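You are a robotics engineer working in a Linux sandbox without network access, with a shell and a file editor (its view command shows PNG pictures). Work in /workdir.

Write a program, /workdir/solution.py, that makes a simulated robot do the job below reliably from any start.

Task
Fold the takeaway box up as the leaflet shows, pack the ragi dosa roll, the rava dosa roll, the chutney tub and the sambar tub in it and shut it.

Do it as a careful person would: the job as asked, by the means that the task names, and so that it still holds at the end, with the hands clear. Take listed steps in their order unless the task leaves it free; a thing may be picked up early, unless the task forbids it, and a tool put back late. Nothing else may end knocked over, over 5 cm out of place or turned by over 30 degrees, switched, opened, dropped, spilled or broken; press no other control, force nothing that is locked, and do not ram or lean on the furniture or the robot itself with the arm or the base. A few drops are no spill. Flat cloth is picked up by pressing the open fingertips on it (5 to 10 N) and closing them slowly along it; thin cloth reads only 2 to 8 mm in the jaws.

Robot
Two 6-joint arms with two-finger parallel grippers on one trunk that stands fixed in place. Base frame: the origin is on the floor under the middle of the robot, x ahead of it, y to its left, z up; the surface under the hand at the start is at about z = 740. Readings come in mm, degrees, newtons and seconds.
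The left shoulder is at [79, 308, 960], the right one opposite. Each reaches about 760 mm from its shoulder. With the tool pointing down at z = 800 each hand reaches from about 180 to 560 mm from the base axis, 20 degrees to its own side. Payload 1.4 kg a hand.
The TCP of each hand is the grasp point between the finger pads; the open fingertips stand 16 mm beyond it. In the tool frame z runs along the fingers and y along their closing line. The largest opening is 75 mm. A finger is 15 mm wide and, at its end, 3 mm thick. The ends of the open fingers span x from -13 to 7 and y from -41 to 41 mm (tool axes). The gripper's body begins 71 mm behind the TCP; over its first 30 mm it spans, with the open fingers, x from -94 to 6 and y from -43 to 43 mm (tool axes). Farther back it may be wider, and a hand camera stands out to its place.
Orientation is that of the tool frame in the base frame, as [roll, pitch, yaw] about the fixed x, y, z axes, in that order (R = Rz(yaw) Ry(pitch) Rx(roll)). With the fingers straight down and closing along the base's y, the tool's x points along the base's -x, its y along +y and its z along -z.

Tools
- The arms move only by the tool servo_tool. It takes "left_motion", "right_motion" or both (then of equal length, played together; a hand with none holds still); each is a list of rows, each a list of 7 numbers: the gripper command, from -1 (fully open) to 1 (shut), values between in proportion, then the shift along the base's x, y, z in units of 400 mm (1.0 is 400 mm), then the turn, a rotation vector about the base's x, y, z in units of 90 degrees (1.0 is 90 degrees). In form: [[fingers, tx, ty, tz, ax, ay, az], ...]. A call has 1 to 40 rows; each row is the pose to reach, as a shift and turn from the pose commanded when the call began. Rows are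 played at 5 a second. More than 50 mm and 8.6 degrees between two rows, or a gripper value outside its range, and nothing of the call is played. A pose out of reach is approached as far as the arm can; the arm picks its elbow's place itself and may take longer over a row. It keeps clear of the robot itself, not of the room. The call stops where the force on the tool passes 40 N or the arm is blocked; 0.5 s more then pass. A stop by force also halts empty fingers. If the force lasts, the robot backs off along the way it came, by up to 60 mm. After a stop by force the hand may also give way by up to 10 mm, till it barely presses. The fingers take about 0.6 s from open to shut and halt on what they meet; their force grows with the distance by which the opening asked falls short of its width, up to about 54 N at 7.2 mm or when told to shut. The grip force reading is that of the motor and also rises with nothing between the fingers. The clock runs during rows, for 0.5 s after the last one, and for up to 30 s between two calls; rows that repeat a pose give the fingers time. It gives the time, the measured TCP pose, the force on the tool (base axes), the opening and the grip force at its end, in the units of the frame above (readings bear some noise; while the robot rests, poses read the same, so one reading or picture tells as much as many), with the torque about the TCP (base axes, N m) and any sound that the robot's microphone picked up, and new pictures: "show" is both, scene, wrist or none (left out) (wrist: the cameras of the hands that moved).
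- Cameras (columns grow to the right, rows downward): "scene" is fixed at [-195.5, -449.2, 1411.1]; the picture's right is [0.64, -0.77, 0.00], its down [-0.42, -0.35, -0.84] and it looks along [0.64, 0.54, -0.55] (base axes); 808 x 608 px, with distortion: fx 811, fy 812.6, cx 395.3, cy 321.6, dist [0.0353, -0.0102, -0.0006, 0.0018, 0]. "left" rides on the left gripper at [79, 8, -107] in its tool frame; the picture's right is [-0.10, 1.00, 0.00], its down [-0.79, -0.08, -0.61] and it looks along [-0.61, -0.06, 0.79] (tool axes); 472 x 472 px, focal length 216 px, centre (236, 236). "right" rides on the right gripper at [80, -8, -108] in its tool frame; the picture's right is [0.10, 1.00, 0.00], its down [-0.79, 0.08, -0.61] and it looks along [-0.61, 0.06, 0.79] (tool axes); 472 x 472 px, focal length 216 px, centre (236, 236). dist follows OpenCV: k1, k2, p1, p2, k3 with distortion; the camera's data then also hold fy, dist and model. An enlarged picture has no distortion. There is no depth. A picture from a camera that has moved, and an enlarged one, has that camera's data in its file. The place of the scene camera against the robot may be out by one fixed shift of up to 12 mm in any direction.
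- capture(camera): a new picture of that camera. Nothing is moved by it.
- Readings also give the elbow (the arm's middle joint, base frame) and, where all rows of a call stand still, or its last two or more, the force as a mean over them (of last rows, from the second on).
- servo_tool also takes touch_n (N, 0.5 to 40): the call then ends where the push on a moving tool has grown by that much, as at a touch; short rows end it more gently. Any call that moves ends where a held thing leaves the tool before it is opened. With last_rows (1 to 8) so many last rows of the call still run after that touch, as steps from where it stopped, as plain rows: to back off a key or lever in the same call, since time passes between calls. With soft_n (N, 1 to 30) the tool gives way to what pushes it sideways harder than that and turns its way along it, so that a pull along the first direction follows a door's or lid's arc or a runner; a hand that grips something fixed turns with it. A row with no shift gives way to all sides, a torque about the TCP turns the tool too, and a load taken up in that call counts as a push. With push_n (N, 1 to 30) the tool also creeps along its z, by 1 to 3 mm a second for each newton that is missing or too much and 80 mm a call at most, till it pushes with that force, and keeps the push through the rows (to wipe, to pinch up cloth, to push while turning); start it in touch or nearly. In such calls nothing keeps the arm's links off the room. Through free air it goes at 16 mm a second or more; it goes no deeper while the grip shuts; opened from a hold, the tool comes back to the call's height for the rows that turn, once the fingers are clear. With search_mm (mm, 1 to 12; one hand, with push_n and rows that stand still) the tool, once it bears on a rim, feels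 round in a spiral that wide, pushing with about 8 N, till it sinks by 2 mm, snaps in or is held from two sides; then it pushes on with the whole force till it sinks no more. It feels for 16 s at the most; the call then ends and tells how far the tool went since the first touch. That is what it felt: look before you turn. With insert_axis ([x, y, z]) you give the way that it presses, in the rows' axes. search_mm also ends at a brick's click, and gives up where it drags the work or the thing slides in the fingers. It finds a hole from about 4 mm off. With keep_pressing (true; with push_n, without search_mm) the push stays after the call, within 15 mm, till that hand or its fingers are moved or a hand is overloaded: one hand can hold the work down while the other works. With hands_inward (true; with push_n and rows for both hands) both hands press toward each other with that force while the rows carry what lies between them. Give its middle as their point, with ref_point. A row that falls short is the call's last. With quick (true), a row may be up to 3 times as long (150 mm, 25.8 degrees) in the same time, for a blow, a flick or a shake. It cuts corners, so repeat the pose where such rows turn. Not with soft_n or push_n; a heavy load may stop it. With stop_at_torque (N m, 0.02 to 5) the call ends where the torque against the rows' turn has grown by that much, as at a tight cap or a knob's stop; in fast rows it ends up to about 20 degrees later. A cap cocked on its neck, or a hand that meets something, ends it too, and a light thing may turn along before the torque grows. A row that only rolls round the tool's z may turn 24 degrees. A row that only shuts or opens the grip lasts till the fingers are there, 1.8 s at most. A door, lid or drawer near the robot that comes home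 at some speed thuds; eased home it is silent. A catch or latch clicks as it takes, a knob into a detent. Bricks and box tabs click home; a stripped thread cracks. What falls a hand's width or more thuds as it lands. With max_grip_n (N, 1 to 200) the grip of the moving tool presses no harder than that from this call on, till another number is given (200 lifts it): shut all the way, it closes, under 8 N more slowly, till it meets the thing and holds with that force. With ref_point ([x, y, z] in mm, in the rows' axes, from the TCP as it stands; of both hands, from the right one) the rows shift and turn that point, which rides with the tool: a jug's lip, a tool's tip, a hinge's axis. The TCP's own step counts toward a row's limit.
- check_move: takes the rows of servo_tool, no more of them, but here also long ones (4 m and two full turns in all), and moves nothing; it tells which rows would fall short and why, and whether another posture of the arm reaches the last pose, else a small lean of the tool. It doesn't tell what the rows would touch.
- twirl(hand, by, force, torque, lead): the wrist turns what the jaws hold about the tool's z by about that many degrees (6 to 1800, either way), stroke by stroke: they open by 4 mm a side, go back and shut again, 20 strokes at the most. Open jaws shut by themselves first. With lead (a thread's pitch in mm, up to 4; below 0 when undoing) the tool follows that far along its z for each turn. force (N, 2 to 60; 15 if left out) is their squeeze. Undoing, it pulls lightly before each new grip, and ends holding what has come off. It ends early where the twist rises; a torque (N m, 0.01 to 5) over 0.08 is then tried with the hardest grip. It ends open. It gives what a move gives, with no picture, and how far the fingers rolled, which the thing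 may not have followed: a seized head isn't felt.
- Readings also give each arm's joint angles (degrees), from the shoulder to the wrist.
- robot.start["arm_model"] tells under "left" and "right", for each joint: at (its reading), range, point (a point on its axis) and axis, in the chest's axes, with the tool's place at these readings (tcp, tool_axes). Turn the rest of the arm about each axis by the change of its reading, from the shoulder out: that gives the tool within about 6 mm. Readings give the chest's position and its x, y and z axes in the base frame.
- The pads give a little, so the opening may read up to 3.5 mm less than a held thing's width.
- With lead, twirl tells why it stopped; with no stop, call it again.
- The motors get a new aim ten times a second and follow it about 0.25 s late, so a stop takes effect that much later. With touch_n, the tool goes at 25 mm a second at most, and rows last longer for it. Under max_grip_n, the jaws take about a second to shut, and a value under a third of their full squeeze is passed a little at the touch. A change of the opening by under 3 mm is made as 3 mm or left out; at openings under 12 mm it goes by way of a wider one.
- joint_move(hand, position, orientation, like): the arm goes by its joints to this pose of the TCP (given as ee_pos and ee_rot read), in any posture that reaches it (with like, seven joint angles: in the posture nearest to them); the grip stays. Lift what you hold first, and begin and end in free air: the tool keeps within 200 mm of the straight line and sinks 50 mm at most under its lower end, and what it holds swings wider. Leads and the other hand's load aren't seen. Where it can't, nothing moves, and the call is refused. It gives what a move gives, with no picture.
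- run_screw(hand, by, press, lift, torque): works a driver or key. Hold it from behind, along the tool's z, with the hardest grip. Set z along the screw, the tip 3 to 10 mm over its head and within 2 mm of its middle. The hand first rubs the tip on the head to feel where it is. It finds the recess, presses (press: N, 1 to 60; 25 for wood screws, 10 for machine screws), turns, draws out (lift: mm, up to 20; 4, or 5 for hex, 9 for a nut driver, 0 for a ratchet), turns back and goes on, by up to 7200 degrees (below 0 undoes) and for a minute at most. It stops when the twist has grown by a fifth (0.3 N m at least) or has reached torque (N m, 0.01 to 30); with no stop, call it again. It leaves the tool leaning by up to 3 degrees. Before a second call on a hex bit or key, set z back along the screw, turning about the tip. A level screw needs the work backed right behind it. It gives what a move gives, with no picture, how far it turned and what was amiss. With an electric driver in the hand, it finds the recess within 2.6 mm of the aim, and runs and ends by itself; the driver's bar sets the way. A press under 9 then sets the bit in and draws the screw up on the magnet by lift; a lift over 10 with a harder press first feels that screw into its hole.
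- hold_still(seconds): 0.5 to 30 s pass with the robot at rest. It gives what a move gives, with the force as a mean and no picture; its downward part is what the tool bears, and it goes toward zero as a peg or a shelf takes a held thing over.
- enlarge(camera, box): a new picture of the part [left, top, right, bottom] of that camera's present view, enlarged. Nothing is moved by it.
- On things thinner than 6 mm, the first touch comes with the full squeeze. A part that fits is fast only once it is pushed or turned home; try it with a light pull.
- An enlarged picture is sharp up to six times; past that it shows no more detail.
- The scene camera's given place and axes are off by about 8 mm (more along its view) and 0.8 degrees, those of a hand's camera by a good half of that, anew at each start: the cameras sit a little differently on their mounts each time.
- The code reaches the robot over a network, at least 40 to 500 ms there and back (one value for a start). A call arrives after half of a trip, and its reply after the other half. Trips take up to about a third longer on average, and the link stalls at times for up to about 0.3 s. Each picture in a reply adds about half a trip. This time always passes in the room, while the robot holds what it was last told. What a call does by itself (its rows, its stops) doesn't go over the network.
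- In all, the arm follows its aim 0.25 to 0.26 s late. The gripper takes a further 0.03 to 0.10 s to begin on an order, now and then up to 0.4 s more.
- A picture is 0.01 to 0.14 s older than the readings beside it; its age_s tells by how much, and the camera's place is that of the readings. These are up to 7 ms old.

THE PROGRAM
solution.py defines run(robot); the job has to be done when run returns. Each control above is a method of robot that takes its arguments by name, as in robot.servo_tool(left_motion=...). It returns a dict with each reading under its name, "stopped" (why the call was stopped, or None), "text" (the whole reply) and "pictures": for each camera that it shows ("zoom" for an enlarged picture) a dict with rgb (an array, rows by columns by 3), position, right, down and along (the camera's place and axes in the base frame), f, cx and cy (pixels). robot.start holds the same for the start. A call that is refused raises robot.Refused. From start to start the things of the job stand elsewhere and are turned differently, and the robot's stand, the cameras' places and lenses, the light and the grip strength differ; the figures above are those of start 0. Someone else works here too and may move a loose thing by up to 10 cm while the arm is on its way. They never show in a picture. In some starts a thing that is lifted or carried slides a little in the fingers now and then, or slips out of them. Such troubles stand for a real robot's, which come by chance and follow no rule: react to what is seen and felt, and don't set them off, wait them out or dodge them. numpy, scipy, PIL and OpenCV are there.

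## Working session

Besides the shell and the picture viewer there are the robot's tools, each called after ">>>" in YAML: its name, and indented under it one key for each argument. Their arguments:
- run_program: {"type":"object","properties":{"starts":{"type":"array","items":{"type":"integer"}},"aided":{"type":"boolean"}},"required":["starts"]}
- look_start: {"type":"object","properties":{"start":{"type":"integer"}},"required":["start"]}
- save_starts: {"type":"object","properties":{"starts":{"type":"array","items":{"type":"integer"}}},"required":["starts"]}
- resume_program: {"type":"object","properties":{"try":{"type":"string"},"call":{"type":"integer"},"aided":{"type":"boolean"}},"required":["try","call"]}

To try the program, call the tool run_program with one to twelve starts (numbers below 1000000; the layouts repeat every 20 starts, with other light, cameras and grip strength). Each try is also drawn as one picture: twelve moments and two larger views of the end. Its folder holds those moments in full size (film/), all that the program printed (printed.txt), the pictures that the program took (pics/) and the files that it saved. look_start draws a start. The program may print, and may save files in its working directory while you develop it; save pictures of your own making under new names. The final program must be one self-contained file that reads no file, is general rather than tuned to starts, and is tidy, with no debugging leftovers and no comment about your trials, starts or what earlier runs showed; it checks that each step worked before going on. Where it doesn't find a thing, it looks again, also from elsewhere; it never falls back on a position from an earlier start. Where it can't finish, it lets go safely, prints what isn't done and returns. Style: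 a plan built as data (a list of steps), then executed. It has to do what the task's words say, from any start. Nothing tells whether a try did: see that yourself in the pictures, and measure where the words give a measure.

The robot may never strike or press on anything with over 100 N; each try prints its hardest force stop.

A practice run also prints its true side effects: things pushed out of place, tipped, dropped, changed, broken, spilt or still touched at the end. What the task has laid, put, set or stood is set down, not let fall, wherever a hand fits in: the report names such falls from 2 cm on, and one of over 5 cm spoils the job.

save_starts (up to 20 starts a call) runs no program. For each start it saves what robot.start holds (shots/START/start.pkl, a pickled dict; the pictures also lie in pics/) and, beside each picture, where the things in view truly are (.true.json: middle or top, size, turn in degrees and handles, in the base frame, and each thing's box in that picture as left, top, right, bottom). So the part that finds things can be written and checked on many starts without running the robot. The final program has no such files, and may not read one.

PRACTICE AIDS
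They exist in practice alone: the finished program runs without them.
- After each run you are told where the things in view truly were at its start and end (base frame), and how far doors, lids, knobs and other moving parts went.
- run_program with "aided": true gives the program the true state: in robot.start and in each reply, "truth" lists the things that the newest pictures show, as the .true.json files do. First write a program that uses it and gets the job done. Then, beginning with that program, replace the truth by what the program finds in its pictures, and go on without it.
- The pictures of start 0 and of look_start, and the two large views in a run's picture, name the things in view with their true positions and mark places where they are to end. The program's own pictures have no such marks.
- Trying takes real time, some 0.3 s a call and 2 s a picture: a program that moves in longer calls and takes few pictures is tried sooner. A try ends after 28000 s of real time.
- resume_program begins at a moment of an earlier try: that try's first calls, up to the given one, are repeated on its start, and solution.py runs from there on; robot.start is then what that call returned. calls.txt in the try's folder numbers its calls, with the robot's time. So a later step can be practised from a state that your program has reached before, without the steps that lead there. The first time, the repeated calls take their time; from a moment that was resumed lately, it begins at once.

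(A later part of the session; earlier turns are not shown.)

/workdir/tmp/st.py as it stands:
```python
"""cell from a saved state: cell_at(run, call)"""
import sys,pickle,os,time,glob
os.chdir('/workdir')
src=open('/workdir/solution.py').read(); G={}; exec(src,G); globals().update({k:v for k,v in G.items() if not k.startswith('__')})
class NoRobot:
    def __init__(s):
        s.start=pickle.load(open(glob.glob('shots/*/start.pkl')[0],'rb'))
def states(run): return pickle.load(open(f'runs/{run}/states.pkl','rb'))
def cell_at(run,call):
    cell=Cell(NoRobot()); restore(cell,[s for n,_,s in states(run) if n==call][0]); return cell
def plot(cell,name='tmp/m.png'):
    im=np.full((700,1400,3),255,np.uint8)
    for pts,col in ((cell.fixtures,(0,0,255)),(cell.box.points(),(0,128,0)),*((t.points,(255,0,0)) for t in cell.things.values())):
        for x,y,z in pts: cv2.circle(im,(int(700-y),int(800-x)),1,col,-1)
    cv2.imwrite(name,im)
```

```bash
cd /workdir && cat s/e_cell.py
```

```text
# ------------------------------------------------------------ the workplace

GOOD = 14.0  # margin with which a planned move counts as safe
STAND = 165.0  # the robot's stand reaches out this far over the table
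UNSEEN = 530.0  # the hands go no farther out before the table has been seen
SURE = 0.6  # how well a picture has to bear the box out


def fan(leans, azimuths=range(0, 360, 30), cameras=range(0, 360, 30)):
    """Tool axes that point down, or lean from that, in every direction."""
    ways = [(0, 0)] * (0 in leans) + [(lean, a) for lean in leans if lean for a in azimuths]
    lean, azimuth, camera = np.array([(*way, c) for way in ways for c in cameras], float).T
    return aim(mix(-UP, heading(azimuth), lean), heading(camera)), lean


class Cell:
    """The robot, and what it knows of the table before it."""

    def __init__(self, robot):
        self.robot, self.arms = robot, Arms(robot)
        self.box, self.level, self.table_edge = None, TABLE, 0.0
        self.things, self.packed = {}, {}  # those on the table, and the (u, v, turn) of those in the box
        self.fixtures = np.array(list(itertools.product([UNSEEN], range(-700, 701, 20), TABLE + np.arange(0, 360, 20))))
        self.mirrored = False  # whether the blank lay with its front wall to the right
        self.cameras = {}  # each hand's tint and mount
        self.retries = 0  # how often the present piece of work has been tried in vain
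        self.last_had = None  # where to look first for a thing that is neither among those on the table nor in the box

    def contents(self, box=None):
        box = box or self.box
        return {name: Thing(name, *box.at(u, v)[:2], box.yaw + yaw, TABLE + CARD) for name, (u, v, yaw) in self.packed.items()}

    def loads(self):
        return {**self.things, **self.contents()}

    def forget(self, name, place):
        self.things.pop(name, None), self.packed.pop(name, None)
        self.last_had = np.r_[place[:2], TABLE]

    def clutter(self, *without):
        """Points on all that is neither the box nor in it."""
        return np.vstack([self.fixtures] + [thing.points for name, thing in self.things.items() if name not in without])

    def tree(self, box=None, without=()):
        box_points = [] if box is None else [box.points(without)]
        return cKDTree(np.vstack([self.clutter()] + box_points))

    def travel(self, hand, tip, R, width):
        self.arms.travel(hand, tip, R, width, self.tree(self.box), self.level)

    def park(self, *hands):
        for hand in hands or HANDS:
            if norm(self.arms.sent(hand)[0] - PARKED[hand][0]) > 5:
                self.travel(hand, *PARKED[hand], self.arms.jaws[hand])

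    def vantage(self, hand, points, wanted, distances=(300, 360, 420), camera=180):
        """Bring a hand's camera to where it sees these points along a wanted direction; False if it can't."""
        R = np.tile(fan((0, 10, 20, 30, 40, 50), range(0, 360, 20))[0], (len(distances), 1, 1))
        distance = np.repeat(distances, len(R) // len(distances))
        sight = mix(R[..., 2], -R[..., 0], 11)
        eyes = (points.min(axis=0) + points.max(axis=0)) / 2 - times(distance, sight)
        tips = eyes - R @ CAMERA
        balls, margin = body(hand, tips, R, OPEN)
        tree = cKDTree(np.vstack([self.tree(self.box).data, points]))
        room = np.minimum(arm_gap(balls, self.arms.balls(OTHER[hand])), clearance(balls, tree) - 15)
        margin = np.minimum(np.minimum(margin, room), tips[:, 2] - self.level - 60)
        x, y, z = np.moveaxis((points[::len(points) // 80 + 1] - eyes[:, None]) @ R, -1, 0)
        shown = ((x < 0.14 * z) & (x > -0.55 * z) & (np.abs(y) < 0.8 * z - 0.6 * x)).mean(axis=1)
        score = 80 * shown - 40 * norm(sight - wanted) + 4 * R[..., 0] @ heading(camera) - 0.08 * distance
        best = np.argmax(score + 10 * np.minimum(margin, 15))
        if margin[best] > 5:
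            self.arms.travel(hand, tips[best], R[best], OPEN, tree, self.level)
        return margin[best] > 5

    def picture(self, hand):
        picture = self.robot.capture(camera=hand)["pictures"][hand]
        return picture, hand, self.arms.joints(hand), self.arms.balls(OTHER[hand])

    def look(self, hand):
        return View(*self.picture(hand), *self.cameras[hand])

    def sweep(self, offset=0):
        """Pictures of the whole table."""
        pictures = []
        for hand, s in zip(HANDS, (1, -1)):
            self.park(OTHER[hand])
            for x, y in ((560, 430 + offset), (290, 430 + offset), (290, 110 + offset), (560, 110 + offset)):
                row = np.linspace([x, s * y - 300, TABLE], [x, s * y + 300, TABLE], 21)
                if self.vantage(hand, row, unit(row[10] - [230, s * (0.8 * y + 30), 1120]), (340 + 0.2 * x,)):
                    pictures.append(self.picture(hand))
        self.park()
        return pictures

    def explore(self, offset):
        """Find the blank, the things and the leaflet, and learn from the blank how cameras and joints are off."""
        self.box, pictures, views = None, self.sweep(offset), []
        for hand in HANDS:
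            tint = tint_of([picture for picture, by, _, _ in pictures if by == hand])
            own = [picture for picture in pictures if picture[1] == hand]
            mounts = np.array([View(*picture, tint, np.zeros(3)).mount_error() for picture in own])
            self.cameras[hand] = tint, np.ma.median(np.ma.masked_invalid(mounts), axis=0).filled(0)
            views += [View(*picture, *self.cameras[hand]) for picture in own]
        card = [(from_above(views, lambda view: view.card - 0.5, TABLE), stencil(420, blank_shape))]
        guess, found = match(card, range(0, 360, 5))[0], []
        for place in (guess, match(card, guess[2] + np.arange(150, 211, 5))[0]):
            box = calibrate(Box(*place, TABLE), views)
            found.append((likeness(box, views), box))
        self.box = calibrate(max(found, key=lambda pair: pair[0])[1], views)
        self.take_stock(views)
        for hand, s in zip(HANDS, (1, -1)):
            for azimuth, camera in ((-90, 90), (-20, 270)):
                if self.vantage(hand, self.box.points(), mix(-UP, heading(s * azimuth), 35), (280, 320), s * camera):
                    views.append(self.look(hand))
            self.park(hand)
        self.box = calibrate(self.box, views)
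        if min(fits(self.box, view) for view in views) < SURE:
            raise Trouble("the pictures do not agree on where the blank lies")
        self.take_stock(views)

    def take_stock(self, views):
        missing = [name for name in LOOKS if not self.spot(name, views, 0.43)]
        known = np.vstack([self.box.points()] + [thing.points for thing in self.things.values()])
        self.table_edge, self.fixtures = read_table(views, known)
        if missing:
            raise Trouble(f"the {missing[0]} is not to be seen")

    def spot(self, name, views, least=0.5):
        """Note where the pictures show a thing, on the table or in the box; False if they don't."""
        known = self.loads()
        place, score = spot(name, views, [known[other].foot[:2] for other in known if other != name and "platter" not in (name, other)])
        note("spot", name[:4], place, round(float(score), 2), quiet=True)
        if score < least:
            return False
        box, platter = self.box, self.things.get("platter")
        u, v, _ = (np.r_[place[:2], TABLE] - box.origin) @ np.column_stack([box.U, box.V, UP])
        self.things.pop(name, None), self.packed.pop(name, None)
        if abs(u) < SIDE_U and abs(v) < END_V and box.angles["inner wall"] > 60:
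            self.packed[name] = u, v, place[2] - box.yaw
        else:
            on_platter = name != "platter" and platter and norm(place[:2] - platter.foot[:2]) < 70
            self.things[name] = Thing(name, *place, TABLE + (4 if on_platter else 0))
        return True

    def seek(self, name):
        """Look for a thing from above: where it was last had, then all over the table."""
        points = self.last_had + 110 * heading(np.arange(0, 360, 30))
        for hand in sorted(HANDS, key=lambda hand: norm(self.last_had - SHOULDER[hand])):
            found = self.vantage(hand, points, -UP, (290, 340)) and self.spot(name, [self.look(hand)])
            self.park(hand)
            if found:
                return
        if not self.spot(name, [View(*picture, *self.cameras[picture[1]]) for picture in self.sweep()]):
            raise Trouble(f"the {name} is not to be seen")

    def survey(self, loose=(), former=None, thorough=False):
        """Look the box over from both sides, and from farther off if it is not as expected or things went wrong.

        former: the box before the last piece of work, which may have come to nothing.
        """
        guesses, views = [self.box] + ([former.moved(*self.box.place)] if former else []), []
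        for distances, lean in (((300, 360, 420), 30), ((440,), 12), ((400,), 45)):
            for hand in HANDS:
                toward = unit((self.box.origin - SHOULDER[hand]) * [0.4, 1, 0])
                if self.vantage(hand, np.vstack([box.points() for box in guesses]), mix(-UP, toward, lean), distances):
                    views.append(self.look(hand))
                self.park(hand)
            if thorough and lean == 30:
                continue
            self.box = find_again(guesses, views, loose)
            note_box("survey", self, views)
            support = [fits(self.box, view) for view in views] or [0]
            if min(support) > 0.75:
                break
            locked = min(guesses[0].angles[name] for name in FRONT_CREASES) > 75
            guesses, loose = guesses + [self.box], [*loose, *(LID_CREASES if locked else ALL_CREASES)]
        if np.mean(support) < SURE + 0.05:
            self.box = guesses[0]
            raise Trouble("the box cannot be made out")
        for name in PLACES:
            if self.box.angles["back wall"] > 25 and self.box.angles["lid"] < 50:
                self.spot(name, views)

    def confirm(self, hand, *loose, held=None, sure=SURE):
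        """See from where a hand stands now just how the box lies to it."""
        view = self.look(hand)
        others = [thing.points for thing in self.contents().values() if self.box.angles["lid"] < 50]
        view.hide(np.vstack(others + [view.eye if held is None else held]), 10)
        found = []
        for sprung in [[]] + [[{name: self.box.angles[name] + np.arange(-27, 10, 3)} for name in loose]] * bool(loose):
            view.shift(-view.error)
            box = refine(scan(self.box, [view], sprung), [view], (12, 9, 7, 5, 4, 3), dict.fromkeys(loose, 4.0), drift=10)
            note_box("confirm", self, [view], box)
            found.append((fits(box, view) - 0.08 * len(found), box, view.error[3:]))
            if found[0][0] > 0.75:
                break
        fit, box, bias = max(found, key=lambda option: option[0])
        if fit < sure or norm(box.origin - self.box.origin) > 30:
            raise Trouble("the box is not where it was")
        self.box, self.arms.bias[hand] = box, bias

    def retreat(self):
        """Let go, take both hands away from whatever they are at, and park them."""
        arms, tree = self.arms, self.tree(self.box)
        for hand in sorted(HANDS, key=lambda hand: -arms.pose(hand)[0][2]):
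            tip, R = arms.pose(hand)
            width = min(arms.width(hand) + 26 * (arms.grip(hand) > 1 and arms.width(hand) > 0.8), OPEN)
            ways = unit([-R[:, 2], UP - R[:, 2], UP, *(UP + heading(a) for a in range(0, 360, 45))])
            balls, margin = body(hand, tip + times([[25], [50], [75]], ways), R * np.ones((3, len(ways), 1, 1)), width)
            room = np.minimum(clearance(balls, tree), arm_gap(balls, arms.balls(OTHER[hand]))).clip(max=25).mean(axis=0)
            if clearance(body(hand, tip, R, width)[0], tree) > 40 and tip[2] > self.level + 60:
                continue
            for way in ways[np.argsort(-room - 3 * np.minimum(margin.min(axis=0), 0) + np.arange(len(ways)).clip(max=3) * 2)][:4]:
                with contextlib.suppress(Trouble):
                    arms.go(hand, (arms.pose(hand)[0], R, width), step=15, rest=3, max_grip_n=200)
                    arms.go(hand, (tip + 75 * way,), step=15)
                    break
        for hand in HANDS * 2:
            with contextlib.suppress(Trouble):
                self.park(hand)

    def free(self, box, poses):
        """Room round the box at each of these (x, y, yaw), and whether the table bears it there."""
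        local = (box.points()[::5] - box.origin) @ np.column_stack([box.U, box.V, UP])
        x, y, yaw = np.asarray(poses, float).T
        tree, room = self.tree(), np.full(len(x), 30.0)
        for u, v, z in local:
            points = np.c_[x + u * cos(yaw) - v * sin(yaw), y + u * sin(yaw) + v * cos(yaw), np.full(len(x), self.level + z)]
            room = np.minimum.reduce([room, tree.query(points, distance_upper_bound=30)[0], points[:, 0] - STAND + 60 * (z < 15)])
        borne = x - SIDE_U * np.abs(cos(yaw)) - END_V * np.abs(sin(yaw)) - self.table_edge + 30
        return np.minimum(room, borne)


def judge(hand, tips, R, widths, forces, tree):
    """Balls that a hand sweeps in a piece of work, as it is and as it is commanded, and its least margin."""
    balls, margin = body(hand, tips, R, widths)
    aimed, aimed_margin = body(hand, *pushing(hand, tips, R, forces), widths)
    least = min(margin.min(), aimed_margin.min() + 8, clearance(balls, tree).min() * 2)
    return np.concatenate([balls, aimed]), least


class Hold:
    """One hand's shut fingers pressing the box to the table, or standing as a stop for it, while the other works."""
    AXES, LEANS = fan((0, 15, 28, 40))

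    def __init__(self, cell, box, hand, spots, work, weight, later=(), push=0 * UP, facing=0 * UP):
        """facing: for a stop, the way from it to the box."""
        self.cell, self.hand, self.weight, self.box, self.aside = cell, hand, weight, box, -10 * facing
        tips = np.repeat(box.at(*np.transpose(spots), CARD * (1 - norm(facing))), len(self.AXES), axis=0)
        R = np.tile(self.AXES, (len(spots), 1, 1))
        tips += times(overhang(R), UP)
        balls = body(hand, tips, R, 0)[0]
        over = np.maximum(balls[..., 2] - cell.level - WALL - CARD, 0)
        girth = np.sqrt(np.maximum(RADII ** 2 - over ** 2, 0))
        back = np.maximum(overhang(R, facing), np.max(((balls - tips[:, None]) @ facing + girth) * (girth > 0), axis=1))
        tips -= times(back, facing)
        cost = np.tile(self.LEANS, len(spots)) * 0.3 + np.repeat(np.arange(len(spots)), len(self.AXES)) + 0.4 * back * norm(facing)
        balls, margin = body(hand, tips, R, 0)
        self.margin = -100.0
        keep = margin > 0
        if not keep.any():
            return
        tips, R, cost, balls, margin = tips[keep], R[keep], cost[keep], balls[keep], margin[keep]
        aimed_tips, aimed_R = pushing(hand, tips, R, -weight * UP - push)
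        aimed, aimed_margin = body(hand, aimed_tips, aimed_R, 0)
        tree = cKDTree(np.vstack([cell.clutter()] + [state.points(without=("base",)) for state in (box, *later)]))
        for lift in (45, 90):
            margin = np.minimum(margin, body(hand, tips + self.aside + UP * lift, R, 0)[1] + 10)
        margin = np.minimum(margin + 10, aimed_margin + 15)
        for sweep in (balls, aimed):
            margin[margin > 0] = np.minimum(margin[margin > 0], arm_gap(sweep[margin > 0], work) + 10)
        for lift in (0, 30, 60, 90):
            margin[margin > 0] = np.minimum(margin[margin > 0], 2 * clearance(balls[margin > 0] + self.aside + UP * lift, tree, True))
        best = np.argmax(np.minimum(margin, 26) - cost - 0.12 * norm(aimed_tips - tips) - 100 * (margin <= 0))
        self.margin, self.tip, self.R = margin[best], tips[best], R[best]

    def against(self, push):
        """The row that holds the box against the other hand's push."""
        return pushing(self.hand, self.tip, self.R, -self.weight * UP - 0.6 * push * [1, 1, 0])

    def down(self, sure=SURE):
        cell, hand = self.cell, self.hand
        cell.travel(hand, self.tip + self.aside + UP * 90, self.R, 0)
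        cell.confirm(hand, sure=sure)
        shift, spin = self.box.change_to(cell.box)
        tip = spin @ self.tip + shift
        cell.arms.go(hand, (tip + self.aside + UP * 40,), (tip + self.aside + UP * 8,), (tip + UP * 8,), step=16)
        cell.arms.go(hand, pushing(hand, tip - UP * 2, self.R, -7 * UP), step=5, rest=1)
        self.tip = cell.arms.pose(hand)[0]
        cell.arms.go(hand, self.against(0 * UP), step=8)

    def off(self):
        self.cell.park(OTHER[self.hand])
        tip = self.cell.arms.pose(self.hand)[0]
        self.cell.arms.go(self.hand, (tip, self.R), (tip + UP * 8,), (tip + self.aside + UP * 10,), (tip + self.aside + UP * 90,), step=16)


class Lane:
    """The upright plane across a crease, in which a hand pushes a panel over: x runs inward, z up."""

    def __init__(self, cell, hand, crease, inward, camera):
        self.cell, self.hand, self.crease, self.inward = cell, hand, crease, inward
        self.camera, self.hold = camera, None
        self.drag = 0.0  # the push that it takes to lower the hand through free air

    def point(self, x, z):
        return self.crease + times(x, self.inward) + times(z, UP)

    def pose(self, x, z, lean, width, finger=-1):
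        """The hand's pose with its outer (-1) or inner (1) finger at a point."""
        R = aim(mix(-UP, self.inward, lean), self.camera * np.cross(self.inward, UP))
        return self.point(x, z) - times(finger * width / 2, mix(self.inward, UP, lean)), R

    def judge(self, rows, tree):
        """Rate rows of (x, z, lean, opening, push inward, push up)."""
        x, z, lean, width, push, lift = np.array(rows, float).T
        return judge(self.hand, *self.pose(x, z, lean, width), width, times(push, self.inward) + times(lift, UP), tree)

    def finger(self, finger=-1):
        tip, R = self.cell.arms.pose(self.hand)
        return tip + finger * R[:, 1] * np.sign(R[:, 1] @ self.inward) * self.cell.arms.width(self.hand) / 2

    def where(self, finger=-1):
        offset = self.finger(finger) - self.crease
        return np.array([offset @ self.inward, offset[2]])

    def felt(self, finger=-1):
        force = self.cell.arms.force(self.hand, self.finger(finger))
        return np.array([force @ self.inward, force[2] + self.drag])

    def stroke(self, rows, finger=-1, step=9, rest=0, **options):
        """Go through rows of (x, z, lean, opening, push inward, push up) in one go."""
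        forces = [self.inward * row[4] + UP * (row[5] - self.drag) for row in rows]
        paths = {self.hand: [(*pushing(self.hand, *self.pose(*row[:4], finger), force, self.point(*row[:2])), row[3])
                             for row, force in zip(rows, forces)]}
        if self.hold:
            paths[self.hold.hand] = [self.hold.against(force) for force in forces]
        self.cell.arms.move(paths, step, rest, **options)
        trace(self, finger)

    def put(self, x, z, lean, width, force=(0, 0), **options):
        self.stroke([(x, z, lean, width, *force)], **options)

    def track(self, x, z, lean, width, least, most, finger=-1, rest=0):
        """Go to a point, making up for the force met so far, within bounds."""
        self.put(x, z, lean, width, np.clip(self.felt(finger), least, most), finger=finger, rest=rest)

    def feel_table(self, x, lean, width):
        """Lower the outer finger to the table, and count heights from there."""
        below = overhang(self.pose(x, 0, lean, width)[1]) * (width == 0)
        self.put(x, below + 23, lean, width, step=20)
        readings = []
        for z in below + np.arange(18, -17, -2):
            self.put(x, z, lean, width, rest=1)
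            readings.append((self.where()[1] - z, -self.felt()[1]))
            lag, push = readings[-1] - np.median(readings, axis=0)
            if lag > 1.3 and push > 3:
                break
        self.crease = self.crease + UP * (self.where()[1] - below)
        self.drag = np.median(readings, axis=0)[1]


class WallGrip:
    """A hand gripping a standing wall, to shift or tilt the box by it."""

    def __init__(self, cell, box, hands, walls, motion, work=None):
        """motion: the turns and shifts, as (R, t), that the box is to go through."""
        self.cell, self.margin, best = cell, -100.0, -1e9
        turns, shifts = map(np.array, zip(*motion))
        for wall, along in walls:
            _, crease, away, _ = PANELS[wall]
            flat = np.add(crease, np.multiply(away, 28)) + along * np.abs(away[::-1])
            tip = box.on(wall, flat) if wall != "front wall" else box.at(along, -EAR_V, 27)
            line = box.U * away[1] - box.V * away[0]
            tree = cell.tree(box, without=(wall, "wall top", "inner wall") if wall == "front wall" else (wall,))
            for hand, camera, lean in itertools.product(hands, (1, -1), (0, 15, -15, 30, -30)):
                R = aim(mix(-UP, line, lean), camera * line)
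                before, margin = body(hand, tip - np.outer((0, 30, 65), R[:, 2]), R * np.ones((3, 1, 1)), 44)
                balls, on_way = body(hand, turns @ tip + shifts, turns @ R, 10)
                after = body(hand, turns[-1] @ (tip - 60 * R[:, 2]) + shifts[-1], turns[-1] @ R, 30)[1]
                margin = min(margin.min(), on_way.min(), after)
                if margin < 0:
                    continue
                others = body(OTHER[hand], *PARKED[OTHER[hand]], OPEN)[0] if work is None else work
                margin = min(margin + 5, arm_gap(balls, others).min() + 10, 2 * clearance(before, tree).min() + 10)
                score = min(margin, 30) - 0.25 * abs(lean) - 0.02 * abs(along)
                if score > best:
                    best, self.margin, self.hand, self.tip, self.R, self.box = score, margin, hand, tip, R, box
                    self.thickness = 9 if wall == "front wall" else CARD

    def take(self):
        cell, hand = self.cell, self.hand
        cell.travel(hand, self.tip - 65 * self.R[:, 2], self.R, 44)
        cell.confirm(hand)
        shift, spin = self.box.change_to(cell.box)
        self.tip, self.R = spin @ self.tip + shift, spin @ self.R
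        cell.arms.go(hand, (self.tip - 50 * self.R[:, 2], self.R), (self.tip,), step=25)
        cell.arms.go(hand, (None, None, 0), rest=3)
        if not 0.8 < cell.arms.width(hand) < self.thickness + 4:
            raise Trouble("the wall is not in the jaws")

    def let_go(self):
        tip, R = self.cell.arms.sent(self.hand)
        self.cell.arms.go(self.hand, (tip, R, 32), rest=2)
        self.cell.arms.go(self.hand, (tip - 65 * R[:, 2],), step=25)
```

```bash
cd /workdir && cat tmp/lg3.py; python3 tmp/lg3.py 084_start72 1583 1730 ct 2>&1 | cut -c1-260 | head -80; grep -n "pack\|arrange\|held" runs/084_start72/detail.txt | tail -24 | cut -c1-250
```

```text
exec(open('/workdir/tmp/st.py').read())
run=sys.argv[1]; spans=np.array(sys.argv[2:],float).reshape(-1,2)
L=pickle.load(open(f'runs/{run}/log.pkl','rb'))
S=states(run)
for h in HANDS: ZEROS[h][:]=S[-1][2]['zeros'][h]
A=Arms.__new__(Arms); A.bias={h:np.zeros(3) for h in HANDS}; A.command={}
for rows,r in L:
    A.reading=r
    for h in rows: A.command[h]=inverse(h,*rows[h][-1][:2])[0]
    if not any(a<=r['t']<=b for a,b in spans): continue
    o=f"{r['t']:.0f}"
    for h in rows:
        p,R=A.pose(h); o+=f" {h[0]} cmd{rows[h][-1][0].round().astype(int)} at{p.round().astype(int)} f{A.force(h,p).round().astype(int)} w{r[h+'_width']:.0f} g{r[h+'_finger_force']:.1f}"
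        if len(rows)==1: o+=f" z{R[:,2]} y{R[:,1]}"
    for t in r.get('truth',[]):
        if 'roll' in t['name'] or 'tub' in t['name'] or t['name']=='takeaway box':
            o+=f" {t['name'][:3]}{np.round(t['centre']).astype(int)}"+(f"/{t['tilt']}" if t['tilt'] else '')
    print(o.replace('  ',' ').replace('[ ','['),(r['stopped'] or '')[:50],r.get('heard','') or '')
Traceback (most recent call last):
  File "/workdir/tmp/lg3.py", line 2, in <module>
    run=sys.argv[1]; spans=np.array(sys.argv[2:],float).reshape(-1,2)
                           ~~~~~~~~^^^^^^^^^^^^^^^^^^^^
ValueError: could not convert string to float: 'ct'
180:[415 t=804] arrange front wall [387.7  39.8 183.5] 29 None
199:[451 t=867] arrange front wall [388.7  40.1 183.4] 30 None
262:[541 t=999] arrange back wall [386.5  30.  183.5] 30 [390. 100. 180.]
288:[586 t=1073] arrange left lid wing [391.1 109.7 181.1] 21 [365.   0. 280.]
300:[617 t=1152] arrange right lid wing [367.7   4.1 280.1] 15 [345.   0. 270.]
312:[648 t=1227] arrange right lid wing [337.4   7.3 267.1] 17 [365.   0. 250.]
324:[679 t=1321] arrange lid flap [362.1  13.7 252.8] 16 None
335:[701 t=1373] arrange lid flap [360.7  15.8 252.4] 14 [385. -40. 290.]
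347:[731 t=1467] arrange ragi dosa roll [401.9 -43.  290.4] 26 [365.   0. 270.]
349:[739 t=1484] pack ragi dosa roll right 26 [ 0.5  0.3 -0.8] [ 2.6  1.5 12.6]
352:[746 t=1495]   held 27.8 3.8
361:[760 t=1527] arrange rava dosa roll [357.4  -2.6 270.4] 8 None
362:[760 t=1527] pack rava dosa roll right 4 [ 0.6  0.4 -0.7] [ 3.8  2.4 13.2]
365:[767 t=1549]   held 27.5 4.2
374:[782 t=1583] arrange chutney tub [358.1  -1.1 270.4] 6 None
375:[782 t=1583] pack chutney tub left 2 [ 0.2  0.5 -0.8] [ 1.   2.7 10.1]
382:[798 t=1655] arrange chutney tub [360.3  -3.9 270.5] 7 None
383:[798 t=1655] pack chutney tub left 3 [ 0.2  0.5 -0.8] [ 1.   2.7 10.1]
390:[814 t=1727] arrange chutney tub [359.7  -3.6 270.6] 7 None
391:[814 t=1727] pack chutney tub left 3 [ 0.2  0.5 -0.8] [ 1.   2.7 10.1]
398:[830 t=1800] arrange chutney tub [360.1  -4.1 270.6] 7 None
399:[830 t=1800] pack chutney tub left 3 [ 0.2  0.5 -0.8] [ 1.   2.7 10.1]
406:[846 t=1872] arrange chutney tub [360.1  -4.2 270.6] 7 None
407:[846 t=1872] pack chutney tub left 3 [ 0.2  0.5 -0.8] [ 1.   2.7 10.1]
```

```bash
cd /workdir && cat s/d_eyes.py
```

```text
# ------------------------------------------------------------------ seeing

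TABLE = 740.0
CAMERA = np.array([79.5, 0, -123.5])  # from the fingertips, in the tool's axes
FINGERTIPS = np.array([[5.5, -39, -2.5], [5.5, 39, -2.5]])  # where that camera sees the open fingers end
HAND_ERROR = np.array([0.7, 0.7, 0.7, 3, 3, 3])  # turn and shift that the joints' zeros leave unexplained
CARD_COLOUR = np.array([0.145, 0.255, np.log(180)])
ZERO_ERROR = np.radians([0.7, 0.8, 1, 2.5, 2.5, 4])
COLOURS = {"table": (0.6, 0.1, 0.25, 0.22), "green": (-0.5, 0.8, 0.35, 0.5), "orange": (0.56, 0.95, 0.22, 0.58),
           "golden": (0.31, 0.62, 0.17, 0.22), "brown": (0.235, 0.235, 0.065, 0.09), "steel": (0.05, 0.11, 0.09, 0.1)}


def ramp(value, low, high):
    return np.clip((value - low) / (high - low), 0, 1)


def edge_table():
    """Points along the panels' edges, and the half planes that bound each panel."""
    points, fences = [], np.zeros((len(NAMES), 6, 3))
    for index, (parent, crease, away, outline) in enumerate(PANELS.values()):
        outline = np.array(outline, float)
        for k, (a, b) in enumerate(zip(outline, np.roll(outline, -1, axis=0))):
            out = unit((b - a)[::-1] * [1, -1])
            out *= np.sign(out @ (a - outline.mean(axis=0)))
            fences[index, k] = *out, out @ a
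            if parent is None or abs((a - crease) @ away) + abs((b - crease) @ away) > 1:
                count = int(norm(b - a) / 8)
                points += [(index, *(a + (b - a) * (i + 0.5) / count), *unit(b - a)) for i in range(count)]
    points = np.array(points)
    return points[:, 0].astype(int), points[:, 1:3], points[:, 3:], fences


EDGE_PANEL, EDGE_POINT, EDGE_WAY, FENCES = edge_table()
CORNERS = np.array([(outline + outline[-1:] * 2)[:6] for _, _, _, outline in PANELS.values()])
HANGS_ON = np.eye(len(NAMES), dtype=bool)
for child, parent in enumerate(PARENTS):
    HANGS_ON[child] |= HANGS_ON[parent]


def sample(image, pixels):
    pixels = np.asarray(pixels, np.float32) - 0.5
    return cv2.remap(image, pixels.reshape(len(pixels), -1, 2), None, cv2.INTER_LINEAR).reshape(pixels.shape[:-1])


def colours(picture):
    """For each pixel, as logarithms: red over green, green over blue, and brightness."""
    rgb = picture["rgb"].astype(np.float32)
    if picture.get("dist") is not None:
        lens = np.array([[picture["f"], 0, picture["cx"]], [0, picture.get("fy", picture["f"]), picture["cy"]], [0, 0, 1]])
        rgb = cv2.undistort(rgb, lens, np.array(picture["dist"], float))
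    light = np.log(cv2.GaussianBlur(rgb, (0, 0), 0.8) + 4)
    return np.dstack([light[..., :2] - light[..., 1:], light.max(axis=-1)])


def tint_of(pictures):
    """A camera's colour cast: first guessed from the grey gripper, then told by the card."""
    pixels = np.array([colours(picture) for picture in pictures])
    card = np.median(pixels[:, 330:460, 190:290], axis=(0, 1, 2)) + CARD_COLOUR
    pixels = pixels[:, :240:2, ::2]
    for _ in range(4):
        near = pixels[(norm((pixels - card)[..., :2]) < 0.08) & (pixels[..., 2] > np.log(100))]
        card = np.median(near, axis=0) if len(near) > 500 else np.r_[card[:2], CARD_COLOUR[2]]
    return card - CARD_COLOUR


class View:
    """A picture from a hand's camera, sorted by colour, with the place from which it was taken."""

    def __init__(self, picture, hand, q, other_arm, tint, mount):
        self.f, self.centre = picture["f"], np.array([picture["cx"], picture["cy"]], float)
        tip, R = forward(hand, q, true=False)[:2]
        self.hand, self.q, self.mount, self.error = hand, q, mount, np.zeros(6)
        self.offset, self.facing = (picture["position"] - tip) @ R, [picture[k] for k in ("right", "down", "along")] @ R
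        self.shift(0)

        red, yellow, bright = np.moveaxis(colours(picture) - tint, -1, 0).astype(np.float32, order="C")
        shade = ramp(bright, np.log(150), np.log(100))
        self.red, self.yellow = red, yellow
        self.card = ramp(yellow - 0.09 * shade, 0.15, 0.22) * ramp(red - 0.3 * yellow, 0.42, 0.2) * ramp(red, -0.08, 0.06)
        boxed = cv2.morphologyEx(self.card + self.like("green") + self.like("orange"), cv2.MORPH_CLOSE, np.ones((27, 27)))
        self.verdict = self.card - (1 - self.card) * np.maximum(boxed < 0.5, self.like("table"))
        self.slopes = [cv2.Sobel(bright, -1, dx, 1 - dx) / 8 for dx in (1, 0)]

        self.dark = (np.hypot(red, yellow - 0.03) < 0.19) & (bright < np.log(105))
        self.hidden = cv2.morphologyEx(self.dark.astype(np.uint8), cv2.MORPH_OPEN, np.ones((3, 3)))
        self.hide(other_arm, RADII + 6)

    def hide(self, centres, radii):
        """Leave out what these balls cover."""
        for pixel, depth, radius in zip(*self.project(centres), np.resize(radii, len(centres))):
            if depth > radius:
                cv2.circle(self.hidden, pixel.astype(int).tolist(), int(radius * self.f / depth), 1, -1)
        self.clear = 1 - cv2.dilate(self.hidden, np.ones((7, 7))).astype(np.float32)
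        self.votes = cv2.resize(self.verdict * (1 - self.hidden), None, fx=0.25, fy=0.25, interpolation=cv2.INTER_AREA)

    def shift(self, change):
        """Correct the hand's pose: a turn about its fingertips (degrees) and a shift."""
        self.error = self.error + change
        tip, R, self.joint_points, self.joint_axes = forward(self.hand, self.q)
        self.tip, self.R = tip + self.error[3:], Rotation.from_rotvec(self.error[:3], degrees=True).as_matrix() @ R
        self.eye, self.axes = self.tip + self.R @ (self.offset + self.mount), self.facing @ self.R.T

    def like(self, colour):
        red, yellow, red_spread, yellow_spread = COLOURS[colour]
        return ramp(np.hypot((self.red - red) / red_spread, (self.yellow - yellow) / yellow_spread), 1.3, 0.7)

    def project(self, points):
        seen = (points - self.eye) @ self.axes.T
        return self.centre + self.f * seen[..., :2] / np.maximum(seen[..., 2:], 1), seen[..., 2]

    def rays(self, pixels):
        return (pixels - self.centre) / self.f @ self.axes[:2] + self.axes[2]

    def mount_error(self):
        """How far the camera sits from its given place, told by where the open fingertips show."""
        lines, sums = [], []
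        for fingertip in self.tip + FINGERTIPS @ self.R.T:
            left, top = self.project(fingertip)[0].astype(int) - 26
            rows, columns = np.nonzero(self.hidden[top:top + 52, left:left + 52])
            if not len(rows) or rows.min() < 2:
                return np.full(3, np.nan)
            top += rows.min() - 2
            rows, columns = np.nonzero(self.dark[top:top + 20, left:left + 52])
            end = [left + columns[rows <= rows.min() + 1].mean() + 0.5, top + rows.min()]
            ray = unit(self.rays(np.array(end)))
            lines.append(np.eye(3) - np.outer(ray, ray))
            sums.append(lines[-1] @ (fingertip - self.eye))
        return self.mount + np.linalg.solve(sum(lines), sum(sums)) @ self.R

    def cast(self, shifts, axes, pixels):
        """Which panel each pixel shows (-1 for none), and at what depth."""
        eye = np.einsum("pk,pkj->pj", self.eye - shifts, axes)[:, None]
        rays = self.rays(pixels) @ axes
        depth = -eye[..., 2] / (rays[..., 2] + 1e-9)
        flat = eye[..., :2] + times(depth, rays[..., :2])
        inside = (flat @ np.swapaxes(FENCES[..., :2], 1, 2) <= FENCES[:, None, :, 2] + 1).all(axis=-1)
        depth = np.where(inside & (depth > 0), depth, 1e6)
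        return np.where(depth.min(axis=0) < 1e6, depth.argmin(axis=0), -1), depth.min(axis=0)

    def edges(self, shifts, axes):
        """The box's edges that should show: panel, point, pixel, direction across, and whether it is an outline."""
        points = shifts[EDGE_PANEL] + np.einsum("nij,nj->ni", axes[EDGE_PANEL, :, :2], EDGE_POINT)
        pixels, depth = self.project(points)
        keep = (depth > 30) & (np.abs(pixels - self.centre) < self.centre - 4).all(axis=1)
        keep &= sample(self.clear, pixels) > 0.5
        panel, points, pixels, depth = EDGE_PANEL[keep], points[keep], pixels[keep], depth[keep]
        ways = np.einsum("nij,nj->ni", axes[panel, :, :2], EDGE_WAY[keep])
        across = unit((self.project(points + ways)[0] - pixels + 1e-9)[:, ::-1] * [1, -1])
        shown, reach = self.cast(shifts, axes, np.concatenate([pixels, pixels + 3 * across, pixels - 3 * across]))
        _, ahead, behind = shown.reshape(3, -1)
        outline = (ahead < 0) != (behind < 0)
        tilt = np.abs(dot(axes[ahead, :, 2], axes[behind, :, 2]))
        step = np.maximum(*(np.abs(dot(points - shifts[beside], axes[beside, :, 2])) for beside in (ahead, behind)))
        keep = (reach[:len(depth)] > depth - 4) & (outline | (tilt < cos(30)) | (step > 5))
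        across *= np.where(behind < 0, -1, 1)[:, None]
        faces = axes[panel, :, 2] * CARD / 2
        points = points + times(outline * np.sign(dot(self.project(points + faces)[0] - pixels, across)), faces)
        return panel[keep], points[keep], self.project(points[keep])[0], across[keep], outline[keep]

    def contrast(self, pixels, across, outline, reach):
        """How much each edge shows at each whole offset within reach."""
        if not len(pixels):
            return np.zeros((0, 2 * reach + 1))
        line = pixels[:, None] + np.arange(-reach - 3, reach + 4)[:, None] * across[:, None]
        slope = np.abs(sum(sample(image, line) * across[:, k:k + 1] for k, image in enumerate(self.slopes)))
        crease = np.tanh(cv2.filter2D(slope, -1, np.array([[1, 2, 3, 2, 1]]) / 9) / 0.05)
        card = sample(self.card, line)
        rim = cv2.filter2D(card, -1, np.array([[1, 2, 3, 0, -3, -2, -1]]) / 6)
        inner = crease * cv2.filter2D(card, -1, np.ones((1, 7)) / 7)
        return (np.where(outline[:, None], rim, inner) * sample(self.clear, line))[:, 3:-3]

    def support(self, shifts, axes):
        """How well each of the box's edges shows just where it should, and which of them are outlines."""
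        _, _, pixels, across, outline = self.edges(shifts, axes)
        return (self.contrast(pixels, across, outline, 2) * [0.8, 1, 1, 1, 0.8]).max(axis=1), outline

    def cover(self, shifts, axes):
        """The votes within the box's silhouette: 1 for card, -1 for something else, 0 where the robot is."""
        mask = np.zeros(self.votes.shape, np.uint8)
        pixels, depth = self.project(shifts[:, None] + CORNERS @ np.swapaxes(axes[..., :2], 1, 2))
        for outline in (pixels.clip(-8000, 8000) * 4 - 8).astype(np.int32)[depth.min(axis=1) > 5]:
            cv2.fillConvexPoly(mask, outline, 1, shift=4)
        return self.votes[mask > 0]


def refine(box, views, reaches, slack, drift=40.0, learn=False):
    """Move the box, its creases and the cameras till the model's edges lie on those in the pictures.

    slack: how far each crease may be off; drift: how far the box may be; learn: find the joints' zeros too.
    """
    start = np.r_[box.origin[:2], box.yaw, [box.angles[name] for name in NAMES]]
    spreads = np.r_[drift, drift, drift / 2.5, [slack.get(name, 0.7) for name in NAMES],
                    np.tile(ZERO_ERROR, 2), np.tile(HAND_ERROR, len(views))]
    now, zeros = start.copy(), len(start)
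    for reach in reaches:
        shifts, axes = box.frames()
        hinges, lines = shifts + np.einsum("pij,pj->pi", axes, CREASES), np.einsum("pij,pj->pi", axes, CREASE_LINES)
        lines[0] = 0
        normal = np.diag(spreads ** -2)
        pull = -np.concatenate([now - start, *ZEROS.values()] + [view.error for view in views]) / spreads ** 2
        for k, view in enumerate(views):
            panel, points, pixels, across, outline = view.edges(shifts, axes)
            contrast = view.contrast(pixels, across, outline, reach)
            offsets = np.arange(-reach, reach + 1)
            peak = np.argmax(contrast * (1 - 0.5 * np.abs(offsets) / reach), axis=1)
            near = np.maximum(contrast - 0.5 * contrast.max(axis=1, initial=0)[:, None], 0)
            near *= np.abs(offsets - offsets[peak, None]) <= 2
            miss = near @ offsets / (near.sum(axis=1) + 1e-6)
            weight = ramp(contrast[np.arange(len(peak)), peak], 0.25, 0.7) * np.where(outline, 1, 0.4 * (reach < 9))
            weight /= (1 + (3 * miss / reach) ** 2) * (2 + reach / 3) ** 2
            sideways = across @ view.axes[:2] - times(dot(across, pixels - view.centre) / view.f, view.axes[2])
            gain = times(view.f / view.project(points)[1], sideways)

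            def swing(pivots, directions):
                return dot(np.cross(points[:, None] - pivots, gain[:, None]), directions)

            J = np.zeros((len(panel), len(spreads)))
            J[:, :3] = np.c_[gain[:, :2], np.radians(swing(box.origin, UP))]
            J[:, 3:zeros] = np.radians(swing(hinges, lines)) * HANGS_ON[panel]
            J[:, zeros + 6 * HANDS.index(view.hand):][:, :6] = -swing(view.joint_points, view.joint_axes) * learn
            J[:, zeros + 12 + 6 * k:][:, :6] = -np.c_[np.radians(swing(view.tip, np.eye(3))), gain]
            normal += J.T @ times(weight, J)
            pull += J.T @ (weight * miss)
        change = np.linalg.solve(normal, pull)
        now += change[:zeros]
        parts = change[zeros:].reshape(-1, 6)
        for hand, part in zip(HANDS, parts):
            ZEROS[hand] += part * learn
        for view, part in zip(views, parts[2:]):
            view.shift(part)
        box = Box(*now[:3], box.origin[2], dict(zip(NAMES, now[3:])))
    return box


def calibrate(box, views):
    """Fit the box and the joints' zeros, afresh, to pictures from many postures."""
    for zeros in ZEROS.values():
        zeros[:] = 0
    for view in views:
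        view.shift(-view.error)
    return refine(box, views, (24, 16, 16, 12, 12, 8, 8, 5, 4, 3, 3), {}, learn=True)


def overlap(box, views):
    return sum(view.cover(*box.frames()).sum() for view in views)


def likeness(box, views):
    return overlap(box, views) + sum(3 * np.sum(view.support(*box.frames())[0] - 0.35) for view in views)


def fits(box, view):
    """How well a picture bears the box out, from 0 to 1; a picture that shows none of it says nothing against it."""
    votes, (support, outline) = view.cover(*box.frames()), view.support(*box.frames())
    return min((votes.sum() + 40) / (np.abs(votes).sum() + 40), (support[outline].sum() + 8) / (outline.sum() + 8))


def slide(box, views):
    """Shift and turn the box, in ever smaller steps, till it covers the most card."""
    for step in np.repeat((48, 24, 12, 6), 3):
        moves = np.array(list(itertools.product((0, -step, step), repeat=3))) * [1, 1, 0.25]
        box = max((box.moved(*box.place + move) for move in moves), key=lambda box: overlap(box, views))
    return box


FRONT_CREASES = {"front wall": range(0, 91, 10), "wall top": (0, 30, 55, 75, 90), "inner wall": (0, 30, 50, 70, 90)}
BACK_CREASES = {"back wall": range(0, 91, 6), "lid": range(-10, 96, 5)}
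LID_CREASES = [{"back wall": range(30, 93, 5), "lid": range(20, 97, 4)}] + [
    {name: range(10, 111, 5)} for name in ("left lid wing", "right lid wing", "lid flap")]
ALL_CREASES = [BACK_CREASES, FRONT_CREASES] + [
    {name: range(-80, 161, 5)} for name in NAMES[1:] if name not in {**BACK_CREASES, **FRONT_CREASES}]


def scan(box, views, loose):
    """Try the loose creases at all their angles. loose: groups of {crease: angles} that are tried together."""
    for group in loose:
        options = [box] + [box.folded(dict(zip(group, angles))) for angles in itertools.product(*group.values())]
        options[1:] = sorted(options[1:], key=lambda box: -overlap(box, views))[:60]
        box = options[np.argmax([likeness(option, views) + 6 * (option is box) for option in options])]
    return box


def find_again(guesses, views, loose):
    """The box as the pictures show it, from guesses of its place and its creases, the likeliest first."""
    slack = {**dict.fromkeys(NAMES, 2.0), **{name: 10.0 for group in loose for name in group}}
    found = []
    for guess, sliding in [(guesses[0], False)] + [(guess, True) for guess in guesses]:
        for view in views:
            view.shift(-view.error)
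        box = scan(slide(guess, views) if sliding else guess, views, loose)
        box = scan(refine(slide(box, views) if sliding else box, views, (14, 10, 7, 5), slack), views, loose)
        box = refine(box, views, (8, 5, 4, 3), slack)
        found.append((likeness(box, views), box))
        if all(fits(box, view) > 0.8 for view in views):
            break
    return refine(max(found, key=lambda pair: pair[0])[1], views, (4, 3, 3), slack)


# The table as seen from above.
GRAIN = 4.0
FARTHEST = 760.0  # nothing of the job is sought beyond the arms' reach
GRID = np.stack(np.meshgrid(np.arange(60, 960, GRAIN), np.arange(-760, 760, GRAIN), indexing="ij"), axis=-1)


def from_above(views, layer, height):
    """A colour layer of the pictures, laid on a level plane; near pictures count most."""
    points, total, weight = np.dstack([GRID, np.full(GRID.shape[:2], height)]), 0, 1e-3
    for view in views:
        pixels, depth = view.project(points)
        share = sample(view.clear, pixels) * (depth > 0) * (300 / norm(points - view.eye)) ** 4
        total, weight = total + share * sample(layer(view).astype(np.float32), pixels), weight + share
    return (total / weight).astype(np.float32)


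def stencil(reach, shape):
    """A function of a thing's own (u, v), drawn at the grid's grain."""
    line = GRAIN * np.arange(-(reach // GRAIN), reach // GRAIN + 1)
    return shape(*np.meshgrid(line, line, indexing="ij")).astype(np.float32)


def match(pairs, yaws, taken=()):
    """The (x, y, yaw), away from places that are taken, at which all these stencils lie best on their maps, and how well."""
    best, allowed = (-np.inf, None), np.all([GRID[..., 0] < FARTHEST] + [norm(GRID - place) > 27 for place in taken], axis=0)
    for yaw in yaws:
        score = allowed
        for layer, shape in pairs:
            shape = cv2.warpAffine(shape, cv2.getRotationMatrix2D((len(shape) // 2,) * 2, float(yaw), 1), shape.shape)
            score = score * cv2.filter2D(layer, -1, shape, borderType=cv2.BORDER_CONSTANT).clip(0) ** (1 / len(pairs))
        if score.max() > best[0]:
            row, column = np.unravel_index(np.argmax(score), score.shape)
            near = np.s_[max(row - 2, 0):row + 3, max(column - 2, 0):column + 3]
            peak = np.maximum(score[near] - score.max() + 0.1 * abs(score.max()), 1e-9)
            best = (score.max(), np.r_[np.tensordot(peak, GRID[near]) / peak.sum(), yaw])
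    return best[1], best[0]


def inside_less_round(inside, round_):
    return inside / inside.sum() - round_ / round_.sum()


def blank_shape(u, v):
    beyond = np.stack([u, v], axis=-1) @ FENCES[:, None, :, :2].swapaxes(2, 3) - FENCES[:, None, None, :, 2]
    beyond = beyond.max(axis=-1).min(axis=0)
    return inside_less_round(beyond < 3, (beyond >= 3) & (beyond < 30))


def lid_shape(u, v):
    return inside_less_round(np.abs(np.hypot(u, v) - 21) < 6, np.abs(np.hypot(u, v) - 36) < 5)


def band_shape(u, v):
    return inside_less_round((np.abs(u) < 15) & (np.abs(v) < 15), np.abs(np.hypot(u, v) - 30) < 6)


def roll_shape(u, v):
    beyond = np.maximum(np.abs(u) - 16, np.abs(v) - 70)
    return inside_less_round((beyond < -1) & (np.abs(v) > 22), np.abs(beyond - 8) < 5)


def platter_shape(u, v):
    beyond = np.maximum(np.abs(u) - 62, np.abs(v) - 92)
    return inside_less_round(beyond < 0, np.abs(beyond - 12) < 9)


ROLL, TUB, PLATTER = (32, 140, 25), (56, 56, 28), (125, 185, 8)
# name: size, height at which it shows, and its marks, each as weights of colours and a shape
LOOKS = {
    "ragi dosa roll": (ROLL, 21, [({"green": 1}, band_shape), ({"brown": 1}, roll_shape)]),
    "rava dosa roll": (ROLL, 21, [({"green": 1}, band_shape), ({"golden": 1}, roll_shape)]),
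    "chutney tub": (TUB, 28, [({"green": 1}, lid_shape)]),
    "sambar tub": (TUB, 28, [({"orange": 1.3}, lid_shape)]),
    "platter": (PLATTER, 6, [({"table": -0.7, "steel": 0.6}, platter_shape)]),
}


class Thing:
    """A roll, a tub or the platter: where it lies; a roll's length is square to its yaw."""

    def __init__(self, name, x, y, yaw, bottom):
        self.size, self.yaw, self.foot = np.array(LOOKS[name][0], float), yaw, np.array([x, y, bottom])
        local = np.array(list(itertools.product(*(np.linspace(-s / 2, s / 2, int(s / 12) + 2) for s in self.size))))
        if "tub" in name:
            local[:, :2] *= np.minimum(1, self.size[0] / 2 / (norm(local[:, :2]) + 1e-6))[:, None]
        self.points = self.foot + UP * self.size[2] / 2 + local @ turn(UP, yaw).T


def spot(name, views, taken):
    """Where the pictures show a thing, as (x, y, yaw), and how surely."""
    size, height, marks = LOOKS[name]
    pairs = [(from_above(views, lambda view: sum(k * view.like(colour) for colour, k in weights.items()), TABLE + height),
              stencil(size[1] * 0.6 + 25, shape)) for weights, shape in marks]
    pose, score = match(pairs, [0] if size is TUB else range(0, 180, 8), taken)
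    return (pose, score) if size is TUB else match(pairs, pose[2] + np.arange(-6, 6.1, 1.5), taken)


def read_table(views, taken):
    """The x of the table's near edge, and points on whatever stands up behind the things that are known."""
    table = from_above(views, lambda view: view.like("table"), TABLE) > 0.4
    table = cv2.morphologyEx(table.astype(np.uint8), cv2.MORPH_OPEN, np.ones((3, 3)))
    labels, stats = cv2.connectedComponentsWithStats(table)[1:3]
    table = table * (stats[labels, cv2.CC_STAT_AREA] > 1500)
    top = cv2.fillConvexPoly(np.zeros_like(table), cv2.convexHull(cv2.findNonZero(table)), 1)
    edge = GRID[np.argmax(top.sum(axis=1) > 0.6 * top.sum(axis=1).max()), 0, 0]
    strange = cv2.erode(top, np.ones((9, 9))) & (1 - table) & (GRID[..., 0] > edge + 250)
    strange = cv2.morphologyEx(strange & (cKDTree(taken[:, :2]).query(GRID)[0] > 14), cv2.MORPH_OPEN, np.ones((9, 9)))
    columns = np.nonzero(strange.any(axis=0))[0][::3]
    foot = np.c_[GRID[np.argmax(strange[:, columns], axis=0), columns], np.full(len(columns), TABLE)]
    return edge, np.vstack([foot + rise * np.array([0.3, 0, 1]) for rise in range(0, 300, 15)])
```

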